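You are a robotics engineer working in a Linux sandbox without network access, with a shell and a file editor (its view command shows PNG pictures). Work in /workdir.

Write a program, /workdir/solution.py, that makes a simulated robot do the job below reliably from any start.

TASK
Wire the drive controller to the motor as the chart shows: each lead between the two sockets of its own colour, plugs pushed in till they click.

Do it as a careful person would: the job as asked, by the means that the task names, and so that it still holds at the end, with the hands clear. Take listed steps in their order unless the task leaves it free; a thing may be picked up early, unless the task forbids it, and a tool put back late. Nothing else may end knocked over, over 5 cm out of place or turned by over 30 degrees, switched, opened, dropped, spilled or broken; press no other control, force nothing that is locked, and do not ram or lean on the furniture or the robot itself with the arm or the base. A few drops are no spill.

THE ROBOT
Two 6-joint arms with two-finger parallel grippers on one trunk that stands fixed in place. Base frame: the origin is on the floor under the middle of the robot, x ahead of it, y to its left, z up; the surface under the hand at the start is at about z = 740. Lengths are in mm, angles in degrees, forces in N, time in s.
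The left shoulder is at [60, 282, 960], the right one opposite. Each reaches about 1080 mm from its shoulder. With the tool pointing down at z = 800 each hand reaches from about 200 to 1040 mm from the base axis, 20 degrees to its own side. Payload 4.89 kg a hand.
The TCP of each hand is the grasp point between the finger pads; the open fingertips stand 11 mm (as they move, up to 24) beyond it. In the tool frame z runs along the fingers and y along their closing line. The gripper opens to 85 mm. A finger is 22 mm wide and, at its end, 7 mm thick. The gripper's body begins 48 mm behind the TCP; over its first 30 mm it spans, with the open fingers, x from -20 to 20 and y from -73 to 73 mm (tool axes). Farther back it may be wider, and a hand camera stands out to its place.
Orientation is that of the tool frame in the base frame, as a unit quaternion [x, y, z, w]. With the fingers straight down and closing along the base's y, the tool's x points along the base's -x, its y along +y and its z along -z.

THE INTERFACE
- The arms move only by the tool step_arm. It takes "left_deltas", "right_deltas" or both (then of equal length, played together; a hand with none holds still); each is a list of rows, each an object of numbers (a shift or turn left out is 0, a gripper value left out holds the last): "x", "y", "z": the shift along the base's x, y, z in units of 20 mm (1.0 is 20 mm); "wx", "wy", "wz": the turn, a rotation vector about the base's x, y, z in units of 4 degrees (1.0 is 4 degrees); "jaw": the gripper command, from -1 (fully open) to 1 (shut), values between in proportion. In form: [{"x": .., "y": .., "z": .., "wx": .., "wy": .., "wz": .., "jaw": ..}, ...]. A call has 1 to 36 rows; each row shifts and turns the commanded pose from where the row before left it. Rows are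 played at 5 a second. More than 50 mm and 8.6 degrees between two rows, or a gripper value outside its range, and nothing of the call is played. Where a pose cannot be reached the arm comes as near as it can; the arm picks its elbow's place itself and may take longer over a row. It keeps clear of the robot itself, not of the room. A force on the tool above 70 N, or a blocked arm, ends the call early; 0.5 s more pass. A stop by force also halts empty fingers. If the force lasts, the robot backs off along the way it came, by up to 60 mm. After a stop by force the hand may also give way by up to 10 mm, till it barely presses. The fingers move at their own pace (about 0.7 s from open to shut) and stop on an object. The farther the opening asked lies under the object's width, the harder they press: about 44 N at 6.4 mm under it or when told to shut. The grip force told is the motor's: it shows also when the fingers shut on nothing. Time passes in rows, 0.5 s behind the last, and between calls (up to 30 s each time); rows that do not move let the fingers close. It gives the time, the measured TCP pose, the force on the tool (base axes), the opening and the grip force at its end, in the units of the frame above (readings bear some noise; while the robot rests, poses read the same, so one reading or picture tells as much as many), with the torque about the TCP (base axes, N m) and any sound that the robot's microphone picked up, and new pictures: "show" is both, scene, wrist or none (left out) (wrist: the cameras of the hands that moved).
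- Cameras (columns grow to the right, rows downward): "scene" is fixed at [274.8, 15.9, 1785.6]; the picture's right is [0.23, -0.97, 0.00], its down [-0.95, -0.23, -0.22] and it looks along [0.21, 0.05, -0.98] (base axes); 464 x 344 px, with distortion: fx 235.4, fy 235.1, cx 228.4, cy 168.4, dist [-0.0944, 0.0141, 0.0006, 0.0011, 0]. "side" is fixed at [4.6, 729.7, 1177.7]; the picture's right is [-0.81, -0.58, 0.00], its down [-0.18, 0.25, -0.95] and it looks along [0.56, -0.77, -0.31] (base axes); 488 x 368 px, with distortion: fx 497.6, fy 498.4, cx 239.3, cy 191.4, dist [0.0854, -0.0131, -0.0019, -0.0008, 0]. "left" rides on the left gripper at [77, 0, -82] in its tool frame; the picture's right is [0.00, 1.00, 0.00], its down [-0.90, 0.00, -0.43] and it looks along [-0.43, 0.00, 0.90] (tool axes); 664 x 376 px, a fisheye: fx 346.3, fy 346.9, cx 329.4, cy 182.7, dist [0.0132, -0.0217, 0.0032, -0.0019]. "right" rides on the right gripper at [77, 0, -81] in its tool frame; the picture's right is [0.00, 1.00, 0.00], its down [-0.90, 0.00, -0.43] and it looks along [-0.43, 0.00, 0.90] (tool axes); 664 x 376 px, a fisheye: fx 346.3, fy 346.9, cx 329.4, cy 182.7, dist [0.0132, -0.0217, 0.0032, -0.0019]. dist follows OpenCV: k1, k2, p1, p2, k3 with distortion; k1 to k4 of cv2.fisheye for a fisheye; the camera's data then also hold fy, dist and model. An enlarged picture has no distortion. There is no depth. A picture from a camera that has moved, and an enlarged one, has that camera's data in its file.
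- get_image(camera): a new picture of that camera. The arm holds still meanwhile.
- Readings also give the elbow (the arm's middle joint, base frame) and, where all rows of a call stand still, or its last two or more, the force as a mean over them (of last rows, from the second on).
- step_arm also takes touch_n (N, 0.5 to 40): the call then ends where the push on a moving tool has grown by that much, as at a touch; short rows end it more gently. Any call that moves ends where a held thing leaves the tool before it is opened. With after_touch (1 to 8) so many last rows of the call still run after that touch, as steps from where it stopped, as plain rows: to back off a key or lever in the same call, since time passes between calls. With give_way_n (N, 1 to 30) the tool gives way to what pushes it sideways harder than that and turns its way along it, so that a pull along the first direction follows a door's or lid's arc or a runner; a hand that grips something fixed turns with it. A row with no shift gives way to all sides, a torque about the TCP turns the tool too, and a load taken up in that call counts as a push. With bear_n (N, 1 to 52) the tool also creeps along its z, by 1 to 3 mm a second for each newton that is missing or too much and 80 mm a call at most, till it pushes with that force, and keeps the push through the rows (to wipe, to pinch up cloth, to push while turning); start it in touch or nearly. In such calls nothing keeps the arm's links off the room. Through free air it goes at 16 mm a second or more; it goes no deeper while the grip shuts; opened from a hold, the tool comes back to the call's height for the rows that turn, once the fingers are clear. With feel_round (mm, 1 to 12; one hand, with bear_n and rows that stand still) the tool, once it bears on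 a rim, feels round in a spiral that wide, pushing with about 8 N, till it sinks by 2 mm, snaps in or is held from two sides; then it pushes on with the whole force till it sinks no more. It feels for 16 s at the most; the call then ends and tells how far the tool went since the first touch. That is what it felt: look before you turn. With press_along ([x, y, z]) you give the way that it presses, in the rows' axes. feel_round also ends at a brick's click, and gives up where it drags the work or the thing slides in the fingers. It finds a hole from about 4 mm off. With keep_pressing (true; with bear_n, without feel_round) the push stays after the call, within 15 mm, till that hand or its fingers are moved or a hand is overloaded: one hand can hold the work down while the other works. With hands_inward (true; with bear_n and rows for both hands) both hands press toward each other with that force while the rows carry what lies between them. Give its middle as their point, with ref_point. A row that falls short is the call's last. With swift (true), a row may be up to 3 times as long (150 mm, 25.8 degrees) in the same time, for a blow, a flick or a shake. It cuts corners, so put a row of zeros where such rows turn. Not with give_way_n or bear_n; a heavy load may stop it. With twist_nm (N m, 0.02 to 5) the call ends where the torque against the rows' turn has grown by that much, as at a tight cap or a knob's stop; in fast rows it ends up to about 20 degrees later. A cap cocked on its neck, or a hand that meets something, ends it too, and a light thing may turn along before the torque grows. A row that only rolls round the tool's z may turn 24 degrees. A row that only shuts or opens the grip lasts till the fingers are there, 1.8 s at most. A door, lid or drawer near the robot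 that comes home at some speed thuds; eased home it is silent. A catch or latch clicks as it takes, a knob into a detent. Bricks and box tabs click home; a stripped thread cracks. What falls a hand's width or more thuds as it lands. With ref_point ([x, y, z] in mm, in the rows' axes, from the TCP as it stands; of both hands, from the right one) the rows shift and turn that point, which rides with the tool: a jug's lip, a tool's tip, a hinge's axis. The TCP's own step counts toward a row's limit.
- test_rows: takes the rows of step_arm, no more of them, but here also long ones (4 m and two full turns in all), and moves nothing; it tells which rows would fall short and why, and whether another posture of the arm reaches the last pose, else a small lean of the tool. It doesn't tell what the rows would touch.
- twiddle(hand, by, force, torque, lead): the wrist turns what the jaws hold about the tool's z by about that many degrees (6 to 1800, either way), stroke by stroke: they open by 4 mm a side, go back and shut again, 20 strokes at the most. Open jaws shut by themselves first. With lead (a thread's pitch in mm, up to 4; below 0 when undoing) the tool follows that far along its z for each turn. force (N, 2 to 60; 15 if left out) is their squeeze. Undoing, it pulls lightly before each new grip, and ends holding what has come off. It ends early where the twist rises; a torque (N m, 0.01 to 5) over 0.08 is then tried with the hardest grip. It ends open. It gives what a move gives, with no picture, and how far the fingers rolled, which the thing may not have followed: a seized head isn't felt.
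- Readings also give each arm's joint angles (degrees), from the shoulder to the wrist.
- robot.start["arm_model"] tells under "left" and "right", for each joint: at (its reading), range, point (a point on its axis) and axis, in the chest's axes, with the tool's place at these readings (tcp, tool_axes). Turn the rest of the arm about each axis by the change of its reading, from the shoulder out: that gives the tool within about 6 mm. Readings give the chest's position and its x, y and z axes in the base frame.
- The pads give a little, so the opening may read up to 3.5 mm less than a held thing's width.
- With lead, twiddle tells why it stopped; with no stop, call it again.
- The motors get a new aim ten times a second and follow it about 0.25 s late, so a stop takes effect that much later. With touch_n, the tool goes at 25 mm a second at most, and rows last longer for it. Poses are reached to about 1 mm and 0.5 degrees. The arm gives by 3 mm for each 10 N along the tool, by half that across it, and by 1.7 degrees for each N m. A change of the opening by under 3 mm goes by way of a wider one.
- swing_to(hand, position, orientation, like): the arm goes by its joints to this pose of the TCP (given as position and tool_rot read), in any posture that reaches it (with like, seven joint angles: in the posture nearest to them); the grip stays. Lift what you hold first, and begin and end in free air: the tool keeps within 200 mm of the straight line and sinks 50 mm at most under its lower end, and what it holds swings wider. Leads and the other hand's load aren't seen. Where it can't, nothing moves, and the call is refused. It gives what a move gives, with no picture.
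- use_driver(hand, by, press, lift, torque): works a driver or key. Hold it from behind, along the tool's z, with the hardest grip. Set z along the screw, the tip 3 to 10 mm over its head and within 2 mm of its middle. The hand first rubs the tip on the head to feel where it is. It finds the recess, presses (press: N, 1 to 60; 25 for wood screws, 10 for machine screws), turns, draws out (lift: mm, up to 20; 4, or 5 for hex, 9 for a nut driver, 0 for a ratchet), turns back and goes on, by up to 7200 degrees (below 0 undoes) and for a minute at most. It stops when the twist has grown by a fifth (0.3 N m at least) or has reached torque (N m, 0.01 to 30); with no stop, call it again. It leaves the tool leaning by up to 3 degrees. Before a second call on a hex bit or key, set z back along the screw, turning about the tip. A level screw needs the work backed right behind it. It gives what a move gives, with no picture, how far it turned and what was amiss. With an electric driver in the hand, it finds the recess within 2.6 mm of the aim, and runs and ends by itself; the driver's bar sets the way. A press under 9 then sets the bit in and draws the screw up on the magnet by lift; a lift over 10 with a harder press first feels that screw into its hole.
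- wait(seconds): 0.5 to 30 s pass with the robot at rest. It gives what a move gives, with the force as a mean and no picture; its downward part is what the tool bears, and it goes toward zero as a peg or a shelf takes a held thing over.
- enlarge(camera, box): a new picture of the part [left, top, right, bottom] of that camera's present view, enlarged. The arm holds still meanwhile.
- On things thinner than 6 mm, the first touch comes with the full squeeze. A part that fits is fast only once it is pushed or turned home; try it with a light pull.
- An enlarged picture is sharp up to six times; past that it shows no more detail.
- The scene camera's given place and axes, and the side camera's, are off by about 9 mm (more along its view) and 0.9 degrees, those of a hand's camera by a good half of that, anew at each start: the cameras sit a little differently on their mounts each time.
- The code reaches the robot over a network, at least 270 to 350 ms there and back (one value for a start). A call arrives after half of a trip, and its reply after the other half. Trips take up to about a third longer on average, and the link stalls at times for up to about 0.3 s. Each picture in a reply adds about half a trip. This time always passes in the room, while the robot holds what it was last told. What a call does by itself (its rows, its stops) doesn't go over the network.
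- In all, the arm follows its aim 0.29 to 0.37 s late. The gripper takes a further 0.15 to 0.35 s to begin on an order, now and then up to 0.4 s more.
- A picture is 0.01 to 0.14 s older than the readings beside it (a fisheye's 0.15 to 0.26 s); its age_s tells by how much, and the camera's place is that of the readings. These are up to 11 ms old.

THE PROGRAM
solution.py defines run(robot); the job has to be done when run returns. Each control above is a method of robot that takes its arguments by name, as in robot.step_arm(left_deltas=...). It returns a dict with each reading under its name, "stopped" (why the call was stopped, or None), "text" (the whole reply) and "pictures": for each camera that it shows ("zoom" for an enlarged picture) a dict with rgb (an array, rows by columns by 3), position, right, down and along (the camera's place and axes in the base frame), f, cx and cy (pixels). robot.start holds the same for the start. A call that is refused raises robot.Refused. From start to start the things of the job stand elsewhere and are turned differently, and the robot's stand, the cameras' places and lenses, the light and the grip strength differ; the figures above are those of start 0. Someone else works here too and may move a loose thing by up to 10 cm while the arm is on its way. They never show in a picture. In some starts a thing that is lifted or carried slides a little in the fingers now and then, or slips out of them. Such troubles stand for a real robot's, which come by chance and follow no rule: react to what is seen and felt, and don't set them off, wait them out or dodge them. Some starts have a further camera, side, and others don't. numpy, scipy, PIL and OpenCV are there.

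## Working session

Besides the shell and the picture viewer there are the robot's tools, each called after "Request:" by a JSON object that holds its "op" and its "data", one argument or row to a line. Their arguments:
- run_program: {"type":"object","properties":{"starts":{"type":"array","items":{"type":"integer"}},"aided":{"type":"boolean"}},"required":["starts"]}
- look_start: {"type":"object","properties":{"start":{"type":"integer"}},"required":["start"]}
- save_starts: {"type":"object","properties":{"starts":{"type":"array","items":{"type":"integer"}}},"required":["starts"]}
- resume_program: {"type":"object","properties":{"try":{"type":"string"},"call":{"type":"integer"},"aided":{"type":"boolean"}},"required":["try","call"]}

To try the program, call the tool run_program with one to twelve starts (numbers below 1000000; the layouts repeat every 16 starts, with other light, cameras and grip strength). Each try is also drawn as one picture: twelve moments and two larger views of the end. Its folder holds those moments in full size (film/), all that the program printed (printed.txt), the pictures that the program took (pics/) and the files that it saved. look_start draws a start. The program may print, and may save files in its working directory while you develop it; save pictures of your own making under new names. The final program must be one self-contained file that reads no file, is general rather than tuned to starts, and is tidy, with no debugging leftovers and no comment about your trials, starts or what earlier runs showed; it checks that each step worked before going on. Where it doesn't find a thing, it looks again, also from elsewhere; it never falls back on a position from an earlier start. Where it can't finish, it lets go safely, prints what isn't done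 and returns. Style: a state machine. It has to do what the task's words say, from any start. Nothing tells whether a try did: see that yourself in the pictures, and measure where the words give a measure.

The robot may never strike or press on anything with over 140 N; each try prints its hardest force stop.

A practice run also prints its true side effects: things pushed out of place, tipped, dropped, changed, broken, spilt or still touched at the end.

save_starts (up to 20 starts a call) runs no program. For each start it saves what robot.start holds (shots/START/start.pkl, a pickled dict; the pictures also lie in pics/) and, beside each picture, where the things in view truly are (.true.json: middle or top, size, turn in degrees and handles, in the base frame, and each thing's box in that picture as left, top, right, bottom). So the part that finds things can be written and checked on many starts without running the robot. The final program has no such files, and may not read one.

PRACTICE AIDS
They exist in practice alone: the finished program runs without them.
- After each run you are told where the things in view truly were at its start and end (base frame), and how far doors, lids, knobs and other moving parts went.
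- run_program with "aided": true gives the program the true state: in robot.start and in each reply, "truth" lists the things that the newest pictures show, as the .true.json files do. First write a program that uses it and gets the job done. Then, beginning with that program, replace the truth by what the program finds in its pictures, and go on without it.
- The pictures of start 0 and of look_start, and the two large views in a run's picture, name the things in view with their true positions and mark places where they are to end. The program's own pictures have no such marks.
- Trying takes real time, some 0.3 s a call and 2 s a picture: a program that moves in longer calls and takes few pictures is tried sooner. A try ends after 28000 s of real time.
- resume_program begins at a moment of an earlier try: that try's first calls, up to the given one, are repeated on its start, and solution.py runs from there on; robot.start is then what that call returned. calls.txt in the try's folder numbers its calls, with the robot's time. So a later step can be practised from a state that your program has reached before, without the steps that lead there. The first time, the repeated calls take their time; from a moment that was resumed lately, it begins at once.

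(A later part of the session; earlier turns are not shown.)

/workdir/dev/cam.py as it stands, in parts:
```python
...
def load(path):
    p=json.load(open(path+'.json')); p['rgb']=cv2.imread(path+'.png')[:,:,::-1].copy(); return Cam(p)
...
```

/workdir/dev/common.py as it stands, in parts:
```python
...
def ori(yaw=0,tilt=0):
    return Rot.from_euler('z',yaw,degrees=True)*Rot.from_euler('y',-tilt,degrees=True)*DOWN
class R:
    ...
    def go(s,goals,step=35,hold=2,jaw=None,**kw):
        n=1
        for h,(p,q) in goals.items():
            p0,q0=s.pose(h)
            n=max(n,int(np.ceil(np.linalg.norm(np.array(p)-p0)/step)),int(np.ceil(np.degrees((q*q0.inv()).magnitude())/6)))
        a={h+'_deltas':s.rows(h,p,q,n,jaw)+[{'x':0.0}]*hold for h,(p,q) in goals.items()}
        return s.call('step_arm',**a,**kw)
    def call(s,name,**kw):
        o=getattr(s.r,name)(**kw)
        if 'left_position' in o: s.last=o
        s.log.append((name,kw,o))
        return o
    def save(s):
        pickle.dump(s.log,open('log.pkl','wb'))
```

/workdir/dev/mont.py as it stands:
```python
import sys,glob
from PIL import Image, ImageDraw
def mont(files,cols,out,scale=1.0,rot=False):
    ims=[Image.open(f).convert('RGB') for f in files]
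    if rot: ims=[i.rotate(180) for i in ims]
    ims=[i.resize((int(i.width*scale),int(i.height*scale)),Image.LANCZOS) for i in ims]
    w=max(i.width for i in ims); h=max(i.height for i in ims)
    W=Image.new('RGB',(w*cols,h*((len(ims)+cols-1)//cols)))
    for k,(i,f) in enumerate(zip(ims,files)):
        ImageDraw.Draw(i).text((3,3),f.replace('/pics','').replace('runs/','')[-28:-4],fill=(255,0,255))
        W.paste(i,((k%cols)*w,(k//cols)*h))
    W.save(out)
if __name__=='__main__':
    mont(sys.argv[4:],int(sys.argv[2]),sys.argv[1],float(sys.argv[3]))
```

```bash
cd /workdir; cut -c1-140 runs/007_start1/printed.txt | head -6; python3 -c "
import pickle
for n,k,o in pickle.load(open('runs/007_start1/log.pkl','rb')):
    if 'touch_n' in k or 'bear_n' in k: print(o['time'],o['left_position'],[ (a,b) for a,b in o.items() if not a.startswith(('left','right','chest','text','truth','stopped','time'))],[t['centre'] for t in o['truth'] if t['name']=='white plug'] if o.get('truth') else '')
"
```

```text
0 0 from [629.3, 156.1, 800.3] -> [639.8, 155.5, 799.5] F [-4.62, -3.7, 0.89] T [-0.02, 0.04, -0.04] w 17.8 stop None 
0 1.5 from [629.4, 154.7, 802.0] -> [639.5, 155.2, 800.5] F [-3.88, -1.06, -3.22] T [-0.02, 0.17, -0.03] w 17.8 stop None 
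0 3 from [629.9, 155.3, 802.8] -> [639.7, 155.3, 801.5] F [-4.52, -1.01, -3.59] T [-0.01, 0.13, -0.02] w 17.8 stop None 
0 -1.5 from [629.8, 156.3, 798.3] -> [633.9, 155.5, 797.4] F [-1.7, -0.6, 0.5] T [-0.01, 0.03, -0.01] w 17.8 stop stopped in row 6 (left han
0 -3 from [628.7, 155.7, 796.9] -> [633.7, 155.7, 795.9] F [-1.8, -0.3, -0.6] T [-0.03, 0.03, 0.02] w 17.8 stop stopped in row 6 (left hand)
1.5 0 from [629.6, 156.0, 800.6] -> [634.7, 155.8, 798.9] F [-0.6, 0.0, 0.6] T [-0.02, 0.02, 0.02] w 17.8 stop stopped in row 6 (left hand):
70.9 [639.8, 155.5, 799.5] [('pictures', {})] [[644.0, 155.0, 781.0], [571.0, -326.0, 748.0]]
77.8 [639.5, 155.2, 800.5] [('pictures', {})] [[643.0, 155.0, 781.0], [571.0, -326.0, 748.0]]
84.8 [639.7, 155.3, 801.5] [('pictures', {})] [[643.0, 155.0, 782.0], [571.0, -326.0, 748.0]]
91.2 [633.9, 155.5, 797.4] [('pictures', {})] [[638.0, 156.0, 778.0], [571.0, -326.0, 748.0]]
97.7 [633.7, 155.7, 795.9] [('pictures', {})] [[638.0, 156.0, 777.0], [571.0, -326.0, 748.0]]
104.2 [634.7, 155.8, 798.9] [('pictures', {})] [[639.0, 156.0, 780.0], [571.0, -326.0, 748.0]]
110.5 [633.6, 158.6, 799.4] [('pictures', {})] [[638.0, 159.0, 780.0], [571.0, -326.0, 748.0]]
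117.0 [635.8, 154.4, 800.2] [('pictures', {})] [[640.0, 155.0, 781.0], [571.0, -326.0, 748.0]]
123.4 [633.7, 151.5, 799.7] [('pictures', {})] [[637.0, 151.0, 781.0], [571.0, -326.0, 748.0]]
130.1 [643.1, 155.2, 802.2] [('the left tool went since the first touch', [7.0, -0.3, 0.6]), ('pictures', {})] [[646.0, 155.0, 783.0], [571.0, -326.0, 748.0]]
```

```bash
cd /workdir; cat > dev/part1.py <<'EOF'
"""Wire the drive controller to the motor, each lead between the two sockets of its colour.

Each hand serves the unit on its side. It finds the unit's sockets, calibrates its camera on
them, and then takes plug after plug from the bench, measures it in the fingers and pushes it
home. The job is run by the state machine in class Wiring.
"""
import itertools
from dataclasses import dataclass, field

import cv2
import numpy as np
from scipy.optimize import least_squares
from scipy.spatial.transform import Rotation

HANDS = ("left", "right")
SIDE = {"left": 1.0, "right": -1.0}
COLOURS = ("yellow", "green", "blue", "white")
UP = np.array([0.0, 0.0, 1.0])

# The parts, in mm. A plug's frame lies in the middle of its body, with x toward the pin.
NOMINAL_BENCH_Z = 740.0
SOCKET_HEIGHT = 40.0
SOCKET_PITCH = 50.0
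DISC_RADIUS = 13.0
BODY_LENGTH = 32.0
BODY_HEIGHT = 16.0
BODY_ROUNDING = 2.0
BODY_WIDTH = {"yellow": 16.0, "green": 16.0, "blue": 16.0, "white": 18.0}
PIN_LENGTH = {"yellow": 10.0, "green": 10.0, "blue": 10.0, "white": 13.0}
BLADE_SECTION = (12.0, 8.0)
SLEEVE_LENGTH = 10.0
SLEEVE_RADII = (4.8, 3.5)
CABLE_RADIUS = 2.5

# The gripper, in mm and N.
FULL_OPENING = 85.0
FINGER_WIDTH = 22.0
FINGER_THICKNESS = 7.5
FINGER_REACH = 24.0
STIFFNESS = 3.5
CAMERA_IN_TOOL = np.array([77.0, 0.0, -82.0])
CAMERA_AIM = np.array([-0.43, 0.0, 0.90])


# ---------------------------------------------------------------- geometry

def turn(axes, angles):
    return Rotation.from_euler(axes, angles, degrees=True).as_matrix()


def unit(v):
    return v / np.linalg.norm(v, axis=-1, keepdims=True)


def wrap(angle):
    return (angle + 180.0) % 360.0 - 180.0


def hand_down(yaw=0.0, tilt=0.0, roll=0.0):
    """Fingers down and camera behind them; tilt swings the fingers ahead."""
    return turn("ZXY", [yaw, roll, 180.0 - tilt])


class Frame:
    """A rigid pose."""

    def __init__(self, pos=(0.0, 0.0, 0.0), rot=None):
        self.pos = np.array(pos, float)
        self.rot = np.eye(3) if rot is None else np.array(rot, float)

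    @classmethod
    def level(cls, pos, yaw):
        return cls(pos, turn("z", yaw))

    @classmethod
    def step(cls, six):
        """From a shift in mm and a rotation vector in degrees."""
        return cls(six[:3], Rotation.from_rotvec(six[3:6], degrees=True).as_matrix())

    def __matmul__(self, other):
        return Frame(self(other.pos), self.rot @ other.rot)

    def __call__(self, points):
        return np.asarray(points, float) @ self.rot.T + self.pos

    def local(self, points):
        return (np.asarray(points, float) - self.pos) @ self.rot

    def inverse(self):
        return Frame(-self.pos @ self.rot, self.rot.T)

    def shifted(self, by):
        return Frame(self.pos + by, self.rot)

    def six(self):
        return np.r_[self.pos, Rotation.from_matrix(self.rot).as_rotvec(degrees=True)]

    @property
    def yaw(self):
        return np.degrees(np.arctan2(self.rot[1, 0], self.rot[0, 0]))


def box_corners(xs, ys, zs):
    return np.array(list(itertools.product(xs, ys, zs)), float)


class View:
    """A hand camera's picture, fisheye or enlarged, with the camera's pose."""

    def __init__(self, picture, mount=None):
        self.rgb = np.asarray(picture["rgb"], np.float32)
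        u, _, v = np.linalg.svd(np.array([picture[k] for k in ("right", "down", "along")]).T)
        self.given = Frame(picture["position"], u @ v)
        self.frame = self.given @ (mount or Frame())
        self.focal = np.array([picture["f"], picture.get("fy", picture["f"])], float)
        self.centre = np.array([picture["cx"], picture["cy"]], float)
        self.fisheye = np.array(picture["dist"], float) if picture.get("model") == "fisheye" else None

    def pixel(self, q):
        """Pixels of points given in the camera's frame."""
        if self.fisheye is None:
            return q[..., :2] / q[..., 2:] * self.focal + self.centre
        r = np.hypot(q[..., 0], q[..., 1]) + 1e-9
        angle = np.arctan2(r, q[..., 2])
        bent = angle * np.polyval(np.r_[self.fisheye[::-1], 1.0], angle ** 2)
        return q[..., :2] * (bent / r)[..., None] * self.focal + self.centre

    def project(self, points):
        return self.pixel(self.frame.local(points))

    def on_level(self, pixel, z):
        """Where the ray of a fisheye pixel meets the height z; None if it does not."""
        xy = (np.asarray(pixel) - self.centre) / self.focal
        bent = angle = np.linalg.norm(xy) + 1e-9
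        for _ in range(6):
            angle = bent / np.polyval(np.r_[self.fisheye[::-1], 1.0], angle ** 2)
        ray = self.frame.rot @ np.r_[xy / bent * np.sin(angle), np.cos(angle)]
        return self.frame.pos + ray * (z - self.frame.pos[2]) / ray[2] if ray[2] < -0.1 else None

    def contains(self, pixels, margin=2):
        size = np.array(self.rgb.shape[1::-1]) - 1
        return np.all((pixels >= margin) & (pixels <= size - margin), axis=-1)

    def silhouette(self, points):
        """Mask of the convex body that the points span."""
        mask = np.zeros(self.rgb.shape[:2], np.uint8)
        cv2.fillConvexPoly(mask, cv2.convexHull(np.round(self.project(points)).astype(np.int32)), 1)
        return mask > 0


def sample(image, pixels):
    pixels = pixels.astype(np.float32)
    return cv2.remap(image, pixels[..., 0], pixels[..., 1], cv2.INTER_LINEAR)


# ---------------------------------------------------------------- colours

def colour_strength(rgb, colour):
    """A linear measure that is high on things of this colour and low on bench and fingers."""
    r, g, b = np.moveaxis(rgb, -1, 0)
    return {"yellow": g - b, "green": g - (r + b) / 2, "blue": b - (r + g) / 2, "white": b}[colour]


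def colour_masks(rgb, bench):
    """Which pixels have each lead's colour, given the bench's colour in the same light."""
    r, g, b = np.moveaxis(rgb, -1, 0)
    top = rgb.max(axis=-1) + 12.0
    masks = {"yellow": (np.minimum(r, g) - b) / top > 0.42,
             "green": (g - np.maximum(r, b)) / top > 0.16,
             "blue": (b - np.maximum(r, g)) / top > 0.22}
    low = rgb.min(axis=-1)
    masks["white"] = (low > min(0.55 * bench.min() + 75.0, 190.0)) & (low / top > 0.66)
    return masks


# ---------------------------------------------------------------- sockets

@dataclass
class Panel:
    """A unit's row of sockets. Its frames have x pointing into the unit."""
    centres: dict

    @property
    def frame(self):
        points = np.array(list(self.centres.values()))
        along = np.linalg.svd(points[:, :2] - points[:, :2].mean(axis=0))[2][0]
        along = along * np.sign(along[1])
        return Frame.level(points.mean(axis=0), np.degrees(np.arctan2(-along[0], along[1])))

    def socket(self, colour):
        return Frame(self.centres[colour], self.frame.rot)

    def seat(self, colour):
        """The pose of a plug that is pushed home."""
        return self.socket(colour) @ Frame([-BODY_LENGTH / 2, 0, 0])


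def find_disc(view, guess, search=14.0):
    """The centre of the socket disc near a guessed frame, and how well it matches."""
    bright = view.rgb.max(axis=2)
    cell, half = 0.5, DISC_RADIUS + 3.0

    def grid(reach):
        y, z = np.meshgrid(*[np.arange(-reach, reach + cell / 2, cell)] * 2)
        return np.stack([np.zeros_like(y), y, z], axis=-1)

    radius = np.linalg.norm(grid(half), axis=-1)
    ring = ((radius < DISC_RADIUS) & (radius > 4.0)).astype(np.float32)
    match = cv2.matchTemplate(sample(bright, view.project(guess(grid(half + search)))), ring, cv2.TM_CCOEFF_NORMED)
    centre = guess(grid(search)[np.unravel_index(match.argmax(), match.shape)])

    angles = np.linspace(0, 2 * np.pi, 90, endpoint=False)
    circle = np.c_[np.cos(angles), np.sin(angles), np.ones_like(angles)]
    spokes = circle[:, :2] @ guess.rot[:, 1:].T
    radii = np.arange(DISC_RADIUS - 4, DISC_RADIUS + 4, 0.1)
    for _ in range(2):
        pixels = view.project(centre + spokes[:, None] * radii[:, None])
        profile = sample(bright, pixels)
        inner, outer = profile[:, :12].mean(1, keepdims=True), profile[:, -12:].mean(1, keepdims=True)
        rim = radii[0] + 0.1 * np.clip((profile - outer) / (np.abs(inner - outer) + 1e-3), 0, 1).sum(axis=1)
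        fit = least_squares(lambda x: circle @ x - rim, [0, 0, DISC_RADIUS], loss="cauchy", f_scale=0.2).x
        centre = centre + guess.rot[:, 1:] @ fit[:2]
    return centre, float(match.max()) if view.contains(pixels).all() else 0.0


def find_panels(view):
    """Rows of four sockets, one of each colour, on a dark upright face."""
    bright = view.rgb.max(axis=2)
    masks = colour_masks(view.rgb, np.median(view.rgb, axis=(0, 1)))
    spots = []
    for colour in COLOURS[:3]:
        count, labels, stats, middles = cv2.connectedComponentsWithStats(masks[colour].astype(np.uint8))
        spots.append([])
        for k in range(1, count):
            if 20 < stats[k, cv2.CC_STAT_AREA] < 4000:
                blob = (labels == k).astype(np.uint8)
                around = cv2.dilate(blob, np.ones((11, 11))) > cv2.dilate(blob, np.ones((5, 5)))
                point = view.on_level(middles[k], NOMINAL_BENCH_Z + SOCKET_HEIGHT)
                if point is not None and np.median(bright[around]) < 0.6 * np.median(bright[blob > 0]):
                    spots[-1].append(point)
    panels = []
    for three in itertools.product(*spots):
        rough = Panel(dict(zip(COLOURS, three))).frame
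        local = rough.local(three)
        steps = (local[:, 1] - local[:, 1].min()) / SOCKET_PITCH
        slots = np.round(steps).astype(int)
        if (abs(rough.yaw) > 60 or np.abs(local[:, 0]).max() > 6 or np.abs(steps - slots).max() > 0.3
                or len(set(slots)) < 3 or slots.max() > 3):
            continue
        pitch = np.ptp(local[:, 1]) / slots.max()

        def disc(slot):
            return find_disc(view, rough @ Frame([0, local[:, 1].min() + slot * pitch, 0]), search=8.0)

        free = set(range(slots.max() - 3, 4)) - set(slots)
        discs = [disc(slot) for slot in slots] + [max(map(disc, free), key=lambda d: d[1])]
        if min(match for _, match in discs) > 0.5:
            panels.append(Panel({c: centre for c, (centre, _) in zip(COLOURS, discs)}))
    return panels


def calibrate(pictures, panel):
    """Fit the camera's mounting error and the socket centres to pictures from several sides.

    Returns the mount's correction, the panel and the misfit in pixels.
    """
    mount, misfit = Frame(), np.inf
    for _ in range(3):
        seen = []
        for picture in pictures:
            view = View(picture, mount)
            for k, colour in enumerate(COLOURS):
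                centre, match = find_disc(view, panel.socket(colour))
                if match > 0.65:
                    seen.append((view, k, view.project(centre)))
        if min(sum(k == n for _, k, _ in seen) for n in range(4)) < 4:
            return mount, panel, np.inf

        def errors(x):
            trial, centres = Frame.step(x[:6]), x[6:].reshape(4, 3)
            found = [v.pixel(trial.local(v.given.local(centres[k]))) - at for v, k, at in seen]
            return np.r_[np.ravel(found), 0.2 * x[:3] / 4.0, 0.2 * x[3:6] / 0.5]

        start = np.r_[mount.six(), np.ravel([panel.centres[c] for c in COLOURS])]
        fit = least_squares(errors, start, loss="soft_l1", f_scale=0.3)
        mount, panel = Frame.step(fit.x[:6]), Panel(dict(zip(COLOURS, fit.x[6:].reshape(4, 3))))
        misfit = 1.5 * np.median(np.abs(fit.fun[:-6]))
    return mount, panel, misfit


# ---------------------------------------------------------------- plugs

def hoop(x, radius):
    angles = np.linspace(0, 2 * np.pi, 24, endpoint=False)
    return np.c_[np.full(24, x), radius * np.cos(angles), radius * np.sin(angles)]


def plug_parts(colour):
    """Point clouds whose hulls are the plug's convex parts; the cable's is a wide guess."""
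    half = np.array([BODY_LENGTH, BODY_WIDTH[colour], BODY_HEIGHT]) / 2 - BODY_ROUNDING
    octant = unit(np.array([p for p in itertools.product(range(5), repeat=3) if sum(p) == 4], float))
    signs = box_corners((-1, 1), (-1, 1), (-1, 1))
    rear, front = -BODY_LENGTH / 2, BODY_LENGTH / 2
    end = rear - SLEEVE_LENGTH
    parts = {"body": (signs[:, None] * (half + BODY_ROUNDING * octant)).reshape(-1, 3),
             "sleeve": np.r_[hoop(rear, SLEEVE_RADII[0]), hoop(end, SLEEVE_RADII[1])],
             "cable": np.r_[hoop(end, CABLE_RADIUS), hoop(end - 10, CABLE_RADIUS + 1.5)]}
    if colour == "white":
        y, z = np.array(BLADE_SECTION) / 2
        parts["blade"] = box_corners((front, front + PIN_LENGTH[colour]), (-y, y), (-z, z))
    return parts


def plug_outline(view, plug, colour, spacing=0.8):
    """Points of the plug's outline in this view (plug frame), and their normals in the picture."""
    parts = plug_parts(colour)
    flat = {name: view.project(plug(points)).astype(np.float32) for name, points in parts.items()}
    order = {name: cv2.convexHull(pixels, returnPoints=False).ravel() for name, pixels in flat.items()}
    scale = view.focal[0] / np.linalg.norm(plug.pos - view.frame.pos)
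    points, normals = [], []
    for name in parts.keys() - {"cable"}:
        ring = np.r_[order[name], order[name][:1]]
        sides = np.diff(flat[name][ring], axis=0)
        run = np.r_[0, np.cumsum(np.linalg.norm(sides, axis=1))]
        at = np.arange(0, run[-1], spacing * scale)
        rim = np.stack([np.interp(at, run, column) for column in parts[name][ring].T], axis=1)
        outward = unit(sides[np.searchsorted(run, at, side="right") - 1][:, ::-1] * [1, -1])
        pixels = view.project(plug(rim))
        free = view.contains(pixels, margin=4)
        for other in parts.keys() - {name}:
            hull = flat[other][order[other]]
            free &= [cv2.pointPolygonTest(hull, p, True) < -0.4 * scale for p in map(tuple, pixels)]
        points.append(rim[free])
        normals.append(outward[free])
    return np.concatenate(points), np.concatenate(normals), scale


def find_edges(strength, pixels, normals, reach):
    """Along each normal, the offset of the steepest fall of the strength, and its steepness."""
    offsets = np.arange(-reach - 1.0, reach + 1.1, 0.5)
    profile = sample(strength, pixels[:, None] + normals[:, None] * offsets[:, None])
    fall = profile[:, :-2] - profile[:, 2:]
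    best = np.clip((fall * (1 - 0.4 * (offsets[1:-1] / reach) ** 2)).argmax(axis=1), 1, fall.shape[1] - 2)
    before, peak, after = (fall[np.arange(len(fall)), best + k] for k in (-1, 0, 1))
    fine = np.clip((after - before) / np.maximum(2 * (2 * peak - before - after), 1e-3), -1, 1)
    return offsets[best + 1] + 0.5 * fine, peak


def fit_plug(views, colour, start, expected, spread, reaches=(3.0, 2.0, 1.2, 0.8, 0.5), usable=None):
    """Fit the plug's outline to the edges in the views.

    The pose is held toward `expected` by `spread` (mm and degrees, in its own axes); `usable`
    picks the outline points to go by. Returns the pose and the share of them that lie on an edge.
    """
    strengths = [cv2.GaussianBlur(colour_strength(v.rgb, colour), (0, 0), 0.8) for v in views]
    six = (expected.inverse() @ start).six()
    share = 0.0
    for reach in reaches:
        plug, targets = expected @ Frame.step(six), []
        for view, strength in zip(views, strengths):
            points, normals, scale = plug_outline(view, plug, colour)
            if usable is not None:
                keep = usable(view, plug(points))
                points, normals = points[keep], normals[keep]
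            if len(points) < 12:
                return plug, 0.0
            pixels = view.project(plug(points))
            offset, steep = find_edges(strength, pixels, normals, max(reach * scale, 1.5))
            weight = np.clip((steep - 2.0) / 8.0, 0, 1)
            targets.append((view, points, normals, pixels + normals * offset[:, None], weight, scale))

        def gaps(x):
            pose = expected @ Frame.step(x)
            return np.concatenate([((v.project(pose(p)) - at) * n).sum(axis=1) / s for v, p, n, at, _, s in targets])

        weights = np.concatenate([t[4] for t in targets])
        tolerance = reach / 4
        for _ in range(4):
            gap = gaps(six)
            slope = np.stack([(gaps(six + 0.01 * e) - gap) / 0.01 for e in np.eye(6)], axis=1)
            trust = weights / (1 + (gap / tolerance) ** 2) / (3 * tolerance) ** 2
            hold = 1 / np.square(spread)
            six = six - np.linalg.solve(slope.T @ (slope * trust[:, None]) + np.diag(hold),
                                        slope.T @ (gap * trust) + hold * six)
        share = float(np.mean(weights * (np.abs(gaps(six)) < max(0.25, 0.6 / targets[0][5]))))
    return expected @ Frame.step(six), share
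EOF
cd dev; cat > t1.py <<'EOF'
from part1 import *
import pickle,glob,time
np.set_printoptions(suppress=True,precision=2,linewidth=160)
for f in sorted(glob.glob('../runs/006*/log.pkl')):
    log=pickle.load(open(f,'rb')); o=log[0][2]; s=f.split('/')[2]
    for h in HANDS:
        t=time.time(); ps=find_panels(View(o['pictures'][h]))
        print(s,h,[(p.frame.pos[:2].round().tolist(),round(p.frame.yaw,1),''.join(c[0] for c in sorted(COLOURS,key=lambda c:-p.centres[c][1]))) for p in ps],round(time.time()-t,2))
log=pickle.load(open('../runs/004_start1/log.pkl','rb'))
for h in HANDS:
    pics=[o['pictures'][h] for n,k,o in log if h in o.get('pictures',{})][:10]
    ps=find_panels(View(pics[7])); p=max(ps,key=lambda p:p.frame.pos[1]*SIDE[h])
    t=time.time(); m,p,e=calibrate(pics,p); print(h,m.six(),e,np.array(list(p.centres.values())),p.frame.yaw,time.time()-t)
    pickle.dump((m,p),open(f'/tmp/cal1_{h}.pkl','wb'))
EOF
python3 t1.py
```

```text
006_start0 left [([521.0, 133.0], np.float64(-0.8), 'wbgy'), ([516.0, -201.0], np.float64(-0.8), 'gywb')] 0.89
006_start0 right [([515.0, -211.0], np.float64(-0.2), 'gywb')] 0.64
006_start10 left [([515.0, 175.0], np.float64(-0.0), 'wbgy'), ([515.0, -164.0], np.float64(-0.5), 'gywb')] 0.64
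006_start10 right [([517.0, -158.0], np.float64(0.1), 'gywb')] 0.56
006_start11 left [([567.0, 79.0], np.float64(-1.3), 'wbgy')] 0.53
006_start11 right [([557.0, -261.0], np.float64(0.0), 'gywb'), ([557.0, 78.0], np.float64(0.0), 'wbgy')] 0.48
006_start12 left [([567.0, -26.0], np.float64(-0.0), 'wbgy')] 0.33
006_start12 right [([564.0, -360.0], np.float64(0.7), 'gywb'), ([560.0, -30.0], np.float64(0.7), 'wbgy')] 0.56
006_start13 left [([510.0, 174.0], np.float64(0.1), 'wbgy'), ([511.0, -168.0], np.float64(0.2), 'gywb')] 0.53
006_start13 right [([513.0, -159.0], np.float64(-0.4), 'gywb')] 0.51
006_start14 left [([558.0, 77.0], np.float64(0.1), 'wbgy')] 0.54
006_start14 right [([556.0, -260.0], np.float64(0.2), 'gywb'), ([555.0, 84.0], np.float64(0.2), 'wbgy')] 0.49
006_start2 left [([661.0, -256.0], np.float64(-0.4), 'gywb'), ([663.0, 80.0], np.float64(-0.3), 'wbgy')] 0.53
006_start2 right [([659.0, 68.0], np.float64(-0.0), 'wbgy'), ([658.0, -264.0], np.float64(-0.1), 'gywb')] 0.51
006_start4 left [([619.0, -158.0], np.float64(-0.1), 'gywb'), ([619.0, 181.0], np.float64(-0.1), 'wbgy')] 0.51
006_start4 right [([616.0, 199.0], np.float64(-0.0), 'wbgy'), ([616.0, -153.0], np.float64(0.1), 'gywb')] 0.53
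006_start5 left [([651.0, -204.0], np.float64(0.1), 'gywb'), ([651.0, 132.0], np.float64(-0.1), 'wbgy')] 0.48
006_start5 right [([672.0, 131.0], np.float64(-0.7), 'wbgy'), ([668.0, -208.0], np.float64(-0.7), 'gywb')] 0.45
006_start6 left [([514.0, 75.0], np.float64(0.5), 'wbgy')] 0.32
006_start6 right [([511.0, -260.0], np.float64(0.4), 'gywb'), ([509.0, 79.0], np.float64(0.2), 'wbgy')] 0.51
006_start7 left [([675.0, -276.0], np.float64(-0.2), 'gywb'), ([672.0, 76.0], np.float64(-1.1), 'wbgy')] 0.53
006_start7 right [([657.0, 70.0], np.float64(0.3), 'wbgy'), ([659.0, -262.0], np.float64(0.5), 'gywb')] 0.48
006_start9 left [([615.0, -277.0], np.float64(-0.2), 'gywb'), ([618.0, 74.0], np.float64(-0.6), 'wbgy')] 0.54
006_start9 right [([617.0, 74.0], np.float64(0.1), 'wbgy'), ([619.0, -261.0], np.float64(0.2), 'gywb')] 0.53
left [-2.94  2.18 -0.41 -0.26 -0.28  0.29] 0.0833646751135575 [[664.67   5.84 780.3 ]
 [664.76  55.74 780.54]
 [664.89 105.62 780.72]
 [664.98 155.49 780.95]] -0.12260407554700946 6.140872001647949
right [ 0.31 -0.61 -3.3   0.01  0.04  0.22] 0.17777942299041882 [[ 665.21 -235.53  779.72]
 [ 665.17 -185.61  779.69]
 [ 665.34 -335.39  779.76]
 [ 665.28 -285.61  779.73]] 0.0683011033792454 6.167601823806763
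```

```bash
cd /workdir/dev; cat > tools.py <<'EOF'
import json,cv2,numpy as np,pickle
np.set_printoptions(suppress=True,precision=2,linewidth=170)
def pic(path):
    p=json.load(open(path+'.json')); p['rgb']=cv2.imread(path+'.png')[:,:,::-1].copy(); return p
def draw(S,view,plug,colour,up=1,gamma=.7,usable=None):
    im=(255*(view.rgb/255)**gamma).astype(np.uint8)[:,:,::-1].copy()
    im=cv2.resize(im,None,fx=up,fy=up,interpolation=cv2.INTER_CUBIC)
    pts,n,sc=S.plug_outline(view,plug,colour)
    if usable is not None: pts=pts[usable(view,plug(pts))]
    for p in (view.project(plug(pts))+.5)*up-.5:
        cv2.circle(im,(int(round(p[0]*16)),int(round(p[1]*16))),16,(0,0,255),-1,cv2.LINE_AA,4)
    return im
EOF
cat > t2.py <<'EOF'
import part1 as S
from part1 import *
from tools import *
m,p=pickle.load(open('/tmp/cal1_left.pkl','rb'))
d='../runs/005_start1/pics/'
ims=[]
for n,c,pos,yaw in (('003','blue',[563.5,114.5,748.6],-2),('043','white',[597,163.5,748.6],-3),('008','blue',[563.5,114.5,748.6],-2),('048','white',[597,163,748.6],-3)):
    v=View(pic(d+n+'_zoom'),m); e=Frame.level(pos,yaw)
    f,sh=fit_plug([v],c,e,e,[10,10,.1,.1,.1,10]); print(n,f.six(),sh)
    f2,sh=fit_plug([v],c,f,e,[10,10,5,1,5,10]); print('  free',f2.six(),sh)
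    im=draw(S,v,f,c,2); c0=(v.project(f.pos)*2).astype(int)
    x0=max(c0[0]-230,0); y0=min(max(c0[1]-620,0),1328-1000); ims.append(im[y0:y0+1000,x0:x0+460])
cv2.imwrite('/tmp/m.png',np.hstack(ims))
EOF
python3 t2.py
```

```text
003 [563.28 115.07 748.58  -0.     0.    -2.03] 0.7461538314819336
  free [565.15 115.07 745.58   0.08   0.86  -1.91] 0.8837209343910217Traceback (most recent call last):
  File "/workdir/dev/t2.py", line 8, in <module>
    v=View(pic(d+n+'_zoom'),m); e=Frame.level(pos,yaw)
           ~~~^^^^^^^^^^^^^
  File "/workdir/dev/tools.py", line 4, in pic
    p=json.load(open(path+'.json')); p['rgb']=cv2.imread(path+'.png')[:,:,::-1].copy(); return p
                ~~~~^^^^^^^^^^^^^^
FileNotFoundError: [Errno 2] No such file or directory: '../runs/005_start1/pics/043_zoom.json'
```

View /tmp/m.png

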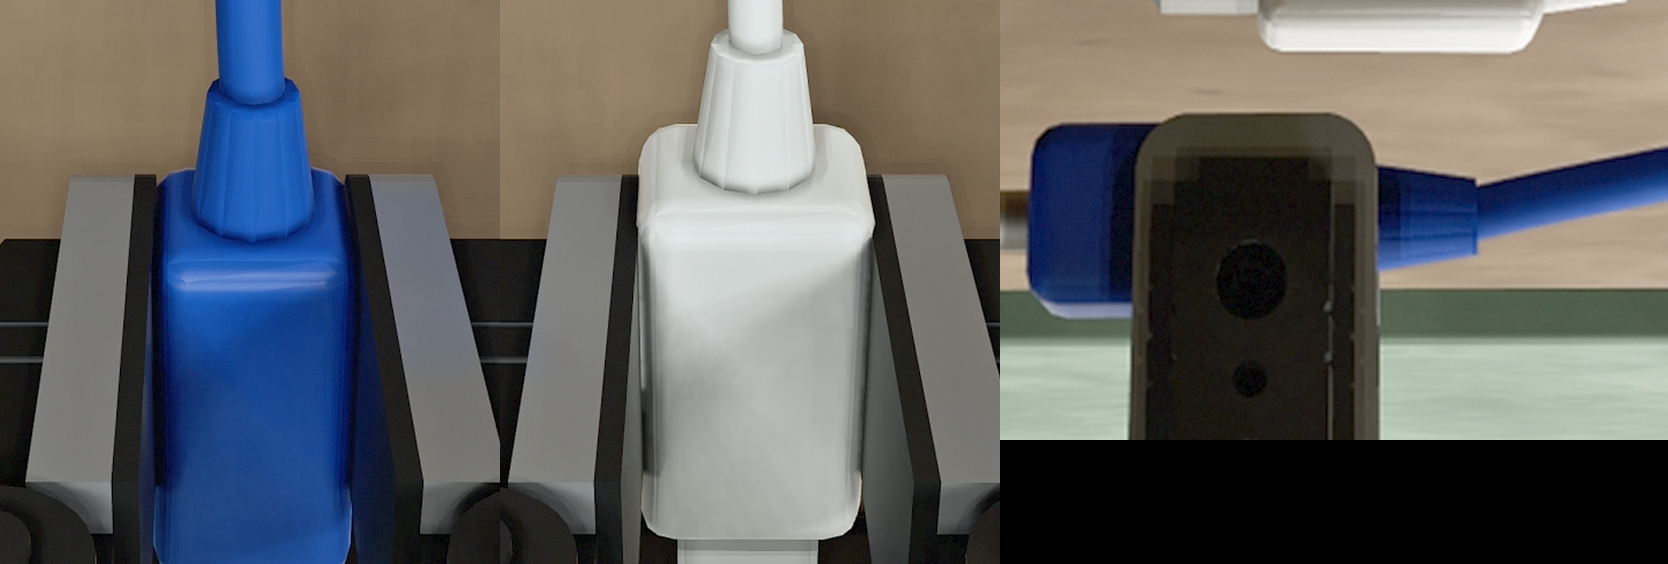

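```bash
cd /workdir/dev; ls ../runs/005_start1/pics/*zoom.png | xargs -n1 basename | tr '\n' ' '; N=$(ls ../runs/005_start1/pics/04*zoom.png | sed -n 2p | xargs basename | cut -c1-3); sed -i "s/'043'/'$N'/" t2.py; python3 t2.py
```

```text
003_zoom.png 008_zoom.png 010_zoom.png 013_zoom.png 035_zoom.png 036_zoom.png 041_zoom.png 044_zoom.png 048_zoom.png 050_zoom.png 003 [563.28 115.07 748.58  -0.     0.    -2.03] 0.7461538314819336
  free [565.15 115.07 745.58   0.08   0.86  -1.91] 0.8837209343910217
044 [597.66 164.56 748.58  -0.     0.    -3.4 ] 0.7595728635787964
  free [597.82 164.61 746.59   0.32   5.    -3.22] 0.9006622433662415
008 [564.42 114.8  748.59  -0.    -0.    -2.56] 0.3951810300350189
  free [567.04 114.99 744.36  -0.15  -3.98  -2.37] 0.9018562436103821
048 [597.54 162.99 748.58   0.    -0.    -3.85] 0.4576271176338196
  free [599.61 163.24 744.6   -0.07  -2.13  -3.26] 0.942148745059967
```

View /tmp/m.png

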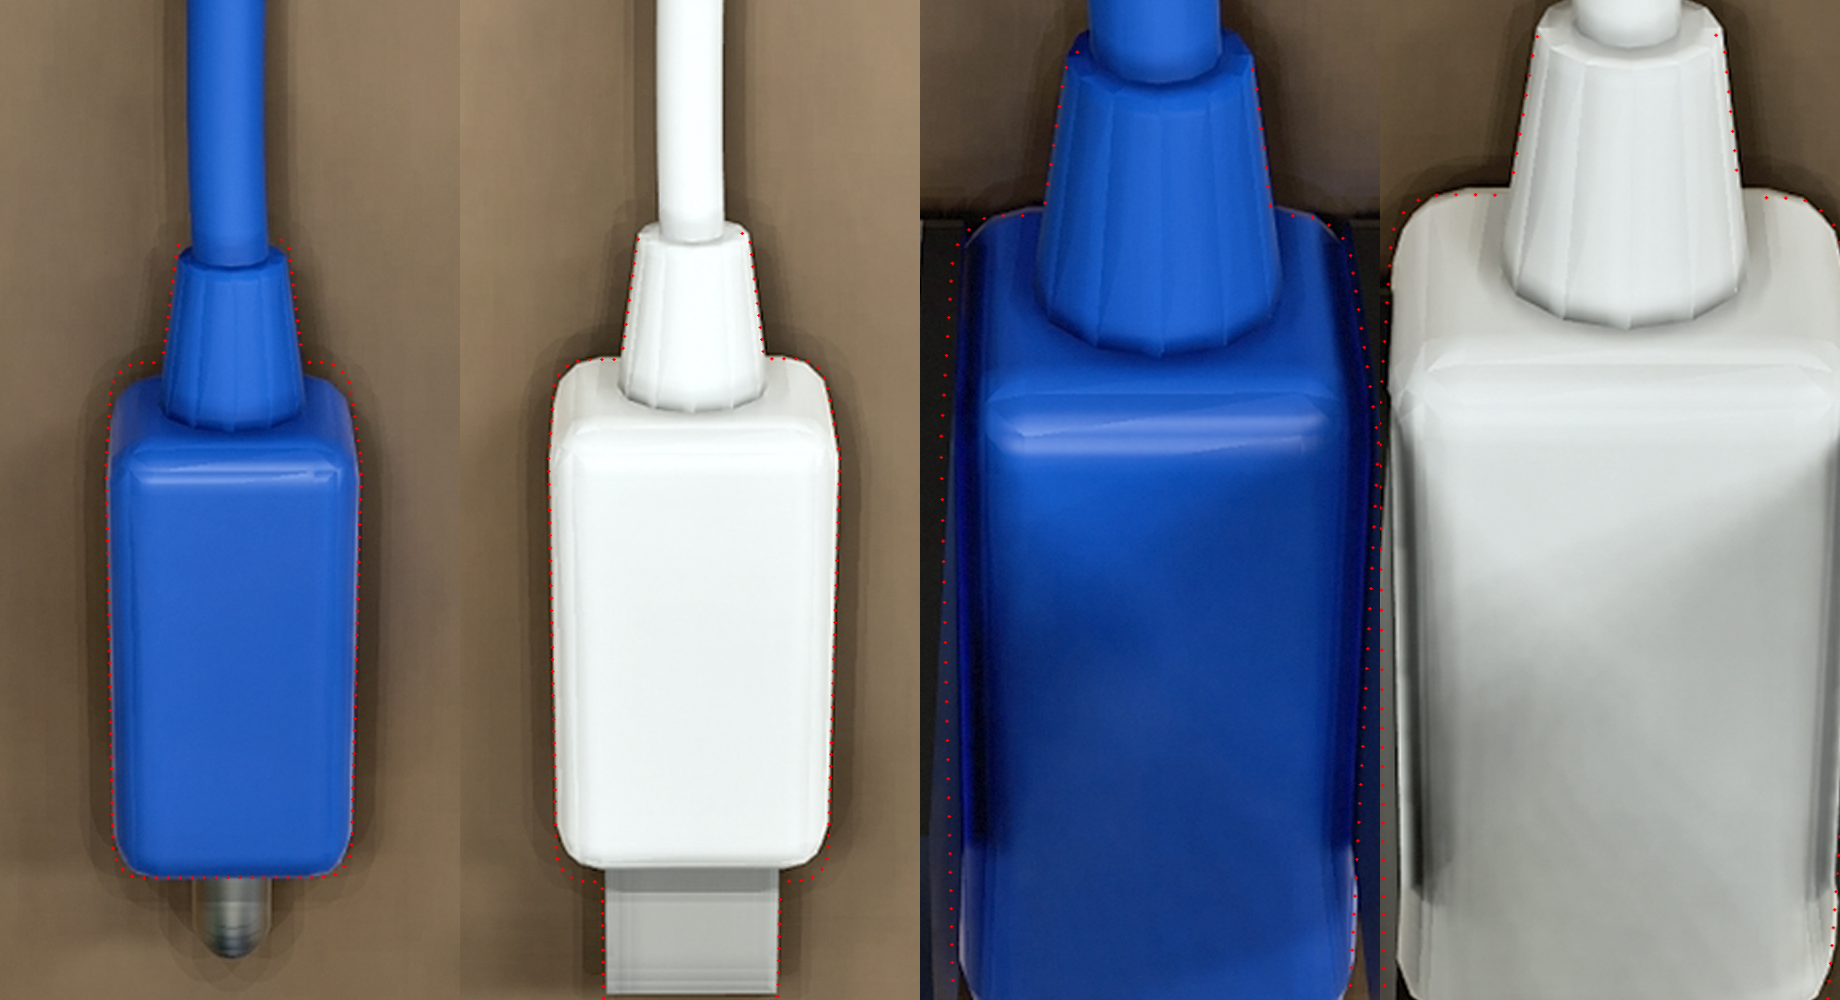

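```bash
cd /workdir; cat dev/common.py > solution.py; cat >> solution.py <<'EOF'
def view(target,yaw,tilt,roll,dist):
    q=Rot.from_euler('z',yaw,degrees=True)*Rot.from_euler('x',roll,degrees=True)*ori(0,tilt)
    look=q.apply([-0.43,0,0.90]); cam=np.array(target)-look*dist
    return cam-q.apply([77,0,-82]),q
def run(robot):
    r=R(robot); h='left'
    o=r.go({'left':([540,150,930],ori(0,0)),'right':([450,-400,1050],ori(0,0))})
    for yaw,tilt,dist in [(0,25,200),(0,-20,200),(-45,10,200),(-90,0,200),(-90,40,220),(60,20,200)]:
        o=r.go({h:view([580,140,748],yaw,tilt,0,dist)},hold=3,show='wrist'); c=o['pictures'][h]
        for P in ([563,115,748],[598,164,748]):
            d=np.array(P)-c['position']; d=np.array([d@c['right'],d@c['down'],d@c['along']]); t=np.arccos(d[2]/np.linalg.norm(d)); uv=d[:2]/np.hypot(*d[:2])*t*c['f']+[c['cx'],c['cy']]
            uv=np.clip(uv,70,[594,306]); r.call('enlarge',camera=h,box=[int(uv[0]-68),int(uv[1]-68),int(uv[0]+68),int(uv[1]+68)])
    r.save()
EOF
```

```text
(no output)
```

Request:
{"op": "run_program", "data": {
  "starts": [1]
}}

```text
start 1: the program ran to its end; ended at 31 s after 19 calls; force stops 0; side effects: none; picture: runs/008_start1/film.png
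truly, at the start (base frame, mm): yellow lead middle [478.0, -107.0, 743.0]; yellow plug middle [525.0, 7.0, 748.0], turned -73.0 degrees; yellow plug middle [581.0, -175.0, 748.0], turned -73.0 degrees; green lead middle [443.0, -100.0, 744.0]; green plug middle [544.0, 45.0, 748.0], turned -88.0 degrees; green plug middle [563.0, -226.0, 748.0], turned -82.0 degrees; blue lead middle [440.0, -85.0, 744.0]; blue plug middle [563.0, 114.0, 748.0], turned -92.0 degrees; blue plug middle [582.0, -276.0, 748.0], turned -88.0 degrees; white lead middle [417.0, -72.0, 742.0]; white plug middle [598.0, 163.0, 748.0], turned -93.0 degrees; white plug middle [571.0, -326.0, 748.0], turned -93.0 degrees
truly, at the end (base frame, mm): yellow lead middle [478.0, -107.0, 743.0]; yellow plug middle [525.0, 7.0, 748.0], turned -73.0 degrees; yellow plug middle [581.0, -175.0, 748.0], turned -73.0 degrees; green lead middle [443.0, -100.0, 744.0]; green plug middle [544.0, 45.0, 748.0], turned -88.0 degrees; green plug middle [563.0, -226.0, 748.0], turned -82.0 degrees; blue lead middle [440.0, -85.0, 744.0]; blue plug middle [563.0, 114.0, 748.0], turned -92.0 degrees; blue plug middle [582.0, -276.0, 748.0], turned -88.0 degrees; white lead middle [417.0, -72.0, 742.0]; white plug middle [598.0, 163.0, 748.0], turned -93.0 degrees; white plug middle [571.0, -326.0, 748.0], turned -93.0 degrees
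```

```bash
cd /workdir; python3 dev/mont.py /tmp/m.png 6 0.42 $(ls runs/008*/pics/0*zoom.png)
```

```text
(no output)
```

View /tmp/m.png

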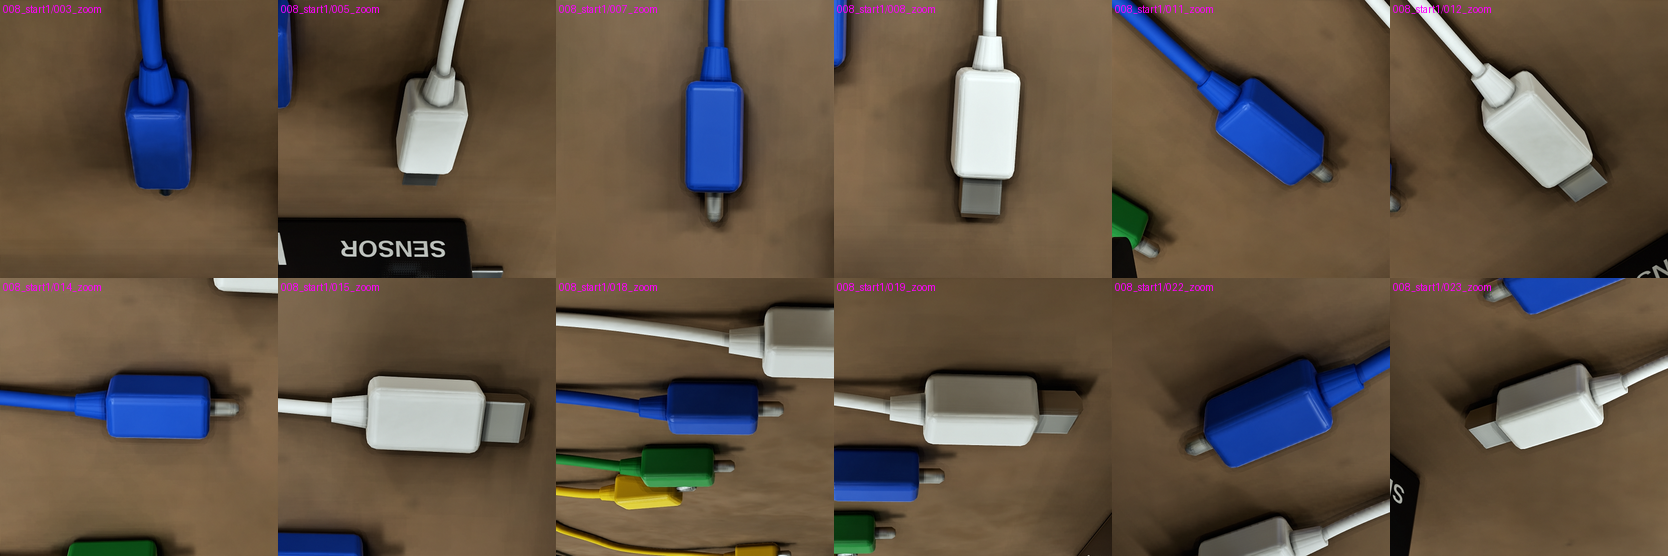

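```bash
cd /workdir/dev; cat > t3.py <<'EOF'
import part1 as S
from part1 import *
from tools import *
m,p=pickle.load(open('/tmp/cal1_left.pkl','rb'))
log=pickle.load(open('../runs/008_start1/log.pkl','rb'))
zs=[o['pictures']['zoom'] for n,k,o in log if n=='enlarge']
ims=[]
def setshape(c,x):
    S.BODY_LENGTH,S.BODY_WIDTH[c],S.BODY_HEIGHT,S.BODY_ROUNDING,S.SLEEVE_LENGTH=x[:5]; S.SLEEVE_RADII=tuple(x[5:7])
for c,vs,pos,yaw in (('blue',zs[0::2],[563.5,114.5,748.6],-2),('white',zs[1::2],[597,163.5,748.6],-3)):
    vs=[View(z,m) for z in vs]; e=Frame.level(pos,yaw)
    x=np.array([31.5,S.BODY_WIDTH[c],16,2.6,10,4.8,3.5]); setshape(c,x)
    f,sh=fit_plug(vs,c,e,e,[10,10,10,5,5,10]); print(f.six(),sh)
    for it in range(3):
        E=[]
        for v in vs:
            st=cv2.GaussianBlur(colour_strength(v.rgb,c),(0,0),.8)
            pts,n,sc=plug_outline(v,f,c,0.4); k=pts[:,0]<S.BODY_LENGTH/2+.01; pts,n=pts[k],n[k]
            px=v.project(f(pts)); off,steep=find_edges(st,px,n,.8*sc); E.append(((px+n*off[:,None])[steep>6],sc))
        def res(y):
            setshape(c,y[6:]); g=f@Frame.step(y[:6]); parts=plug_parts(c); out=[]
            for v,(e_,sc) in zip(vs,E):
                hs=[cv2.convexHull(v.project(g(parts[k])).astype(np.float32)) for k in ('body','sleeve')]
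                out+=[max(cv2.pointPolygonTest(h,tuple(q),True) for h in hs)/sc for q in e_]
            return np.array(out)
        def jac(y):
            return np.stack([(res(y+.03*d)-res(y-.03*d))/.06 for d in np.eye(13)],1)
        s=least_squares(res,np.r_[np.zeros(6),x],jac=jac,loss='cauchy',f_scale=.1,max_nfev=10)
        x=s.x[6:]; setshape(c,x); f=f@Frame.step(s.x[:6]); print(c,x,f.six(),np.median(abs(s.fun)))
    for v in (vs[1],vs[4]):
        im=draw(S,v,f,c,2); c0=(v.project(f.pos)*2).astype(int); ims.append(im[max(c0[1]-400,0):,max(c0[0]-400,0):][:800,:800])
        if c=='blue': print('scale',v.focal[0]/v.frame.local(f.pos)[2])
cv2.imwrite('/tmp/m.png',cv2.resize(np.hstack([cv2.copyMakeBorder(i,0,800-i.shape[0],0,800-i.shape[1],0) for i in ims]),None,fx=.55,fy=.55,interpolation=cv2.INTER_AREA))
EOF
python3 t3.py
```

```text
[563.69 115.28 748.66  -0.45   0.67  -1.89] 0.5932000875473022
blue [31.68 15.95 15.42  2.89  9.95  4.9   3.46] [563.67 115.32 748.99  -0.09  -0.07  -1.77] 0.08198880569007003
blue [31.75 16.01 14.7   2.85  9.94  4.71  3.41] [563.63 115.34 749.3   -0.24  -0.13  -1.82] 0.09760972163080187
blue [31.74 16.01 14.68  2.85  9.91  4.71  3.42] [563.64 115.35 749.31  -0.21  -0.18  -1.81] 0.10545090567455498
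scale 8.112428470215608
scale 6.742339741998089
[596.8  164.42 749.1    1.85  -0.03  -3.44] 0.5532432794570923
white [31.59 18.   15.94  2.83 10.    4.76  3.38] [596.82 164.43 749.09   1.27  -0.08  -3.38] 0.07676176542997
white [31.56 17.99 15.91  2.8   9.96  4.76  3.4 ] [596.81 164.43 749.09   1.28  -0.09  -3.38] 0.07763482983032198
white [31.56 17.99 15.91  2.79  9.97  4.76  3.4 ] [596.81 164.43 749.09   1.27  -0.08  -3.38] 0.07831905882860975
```

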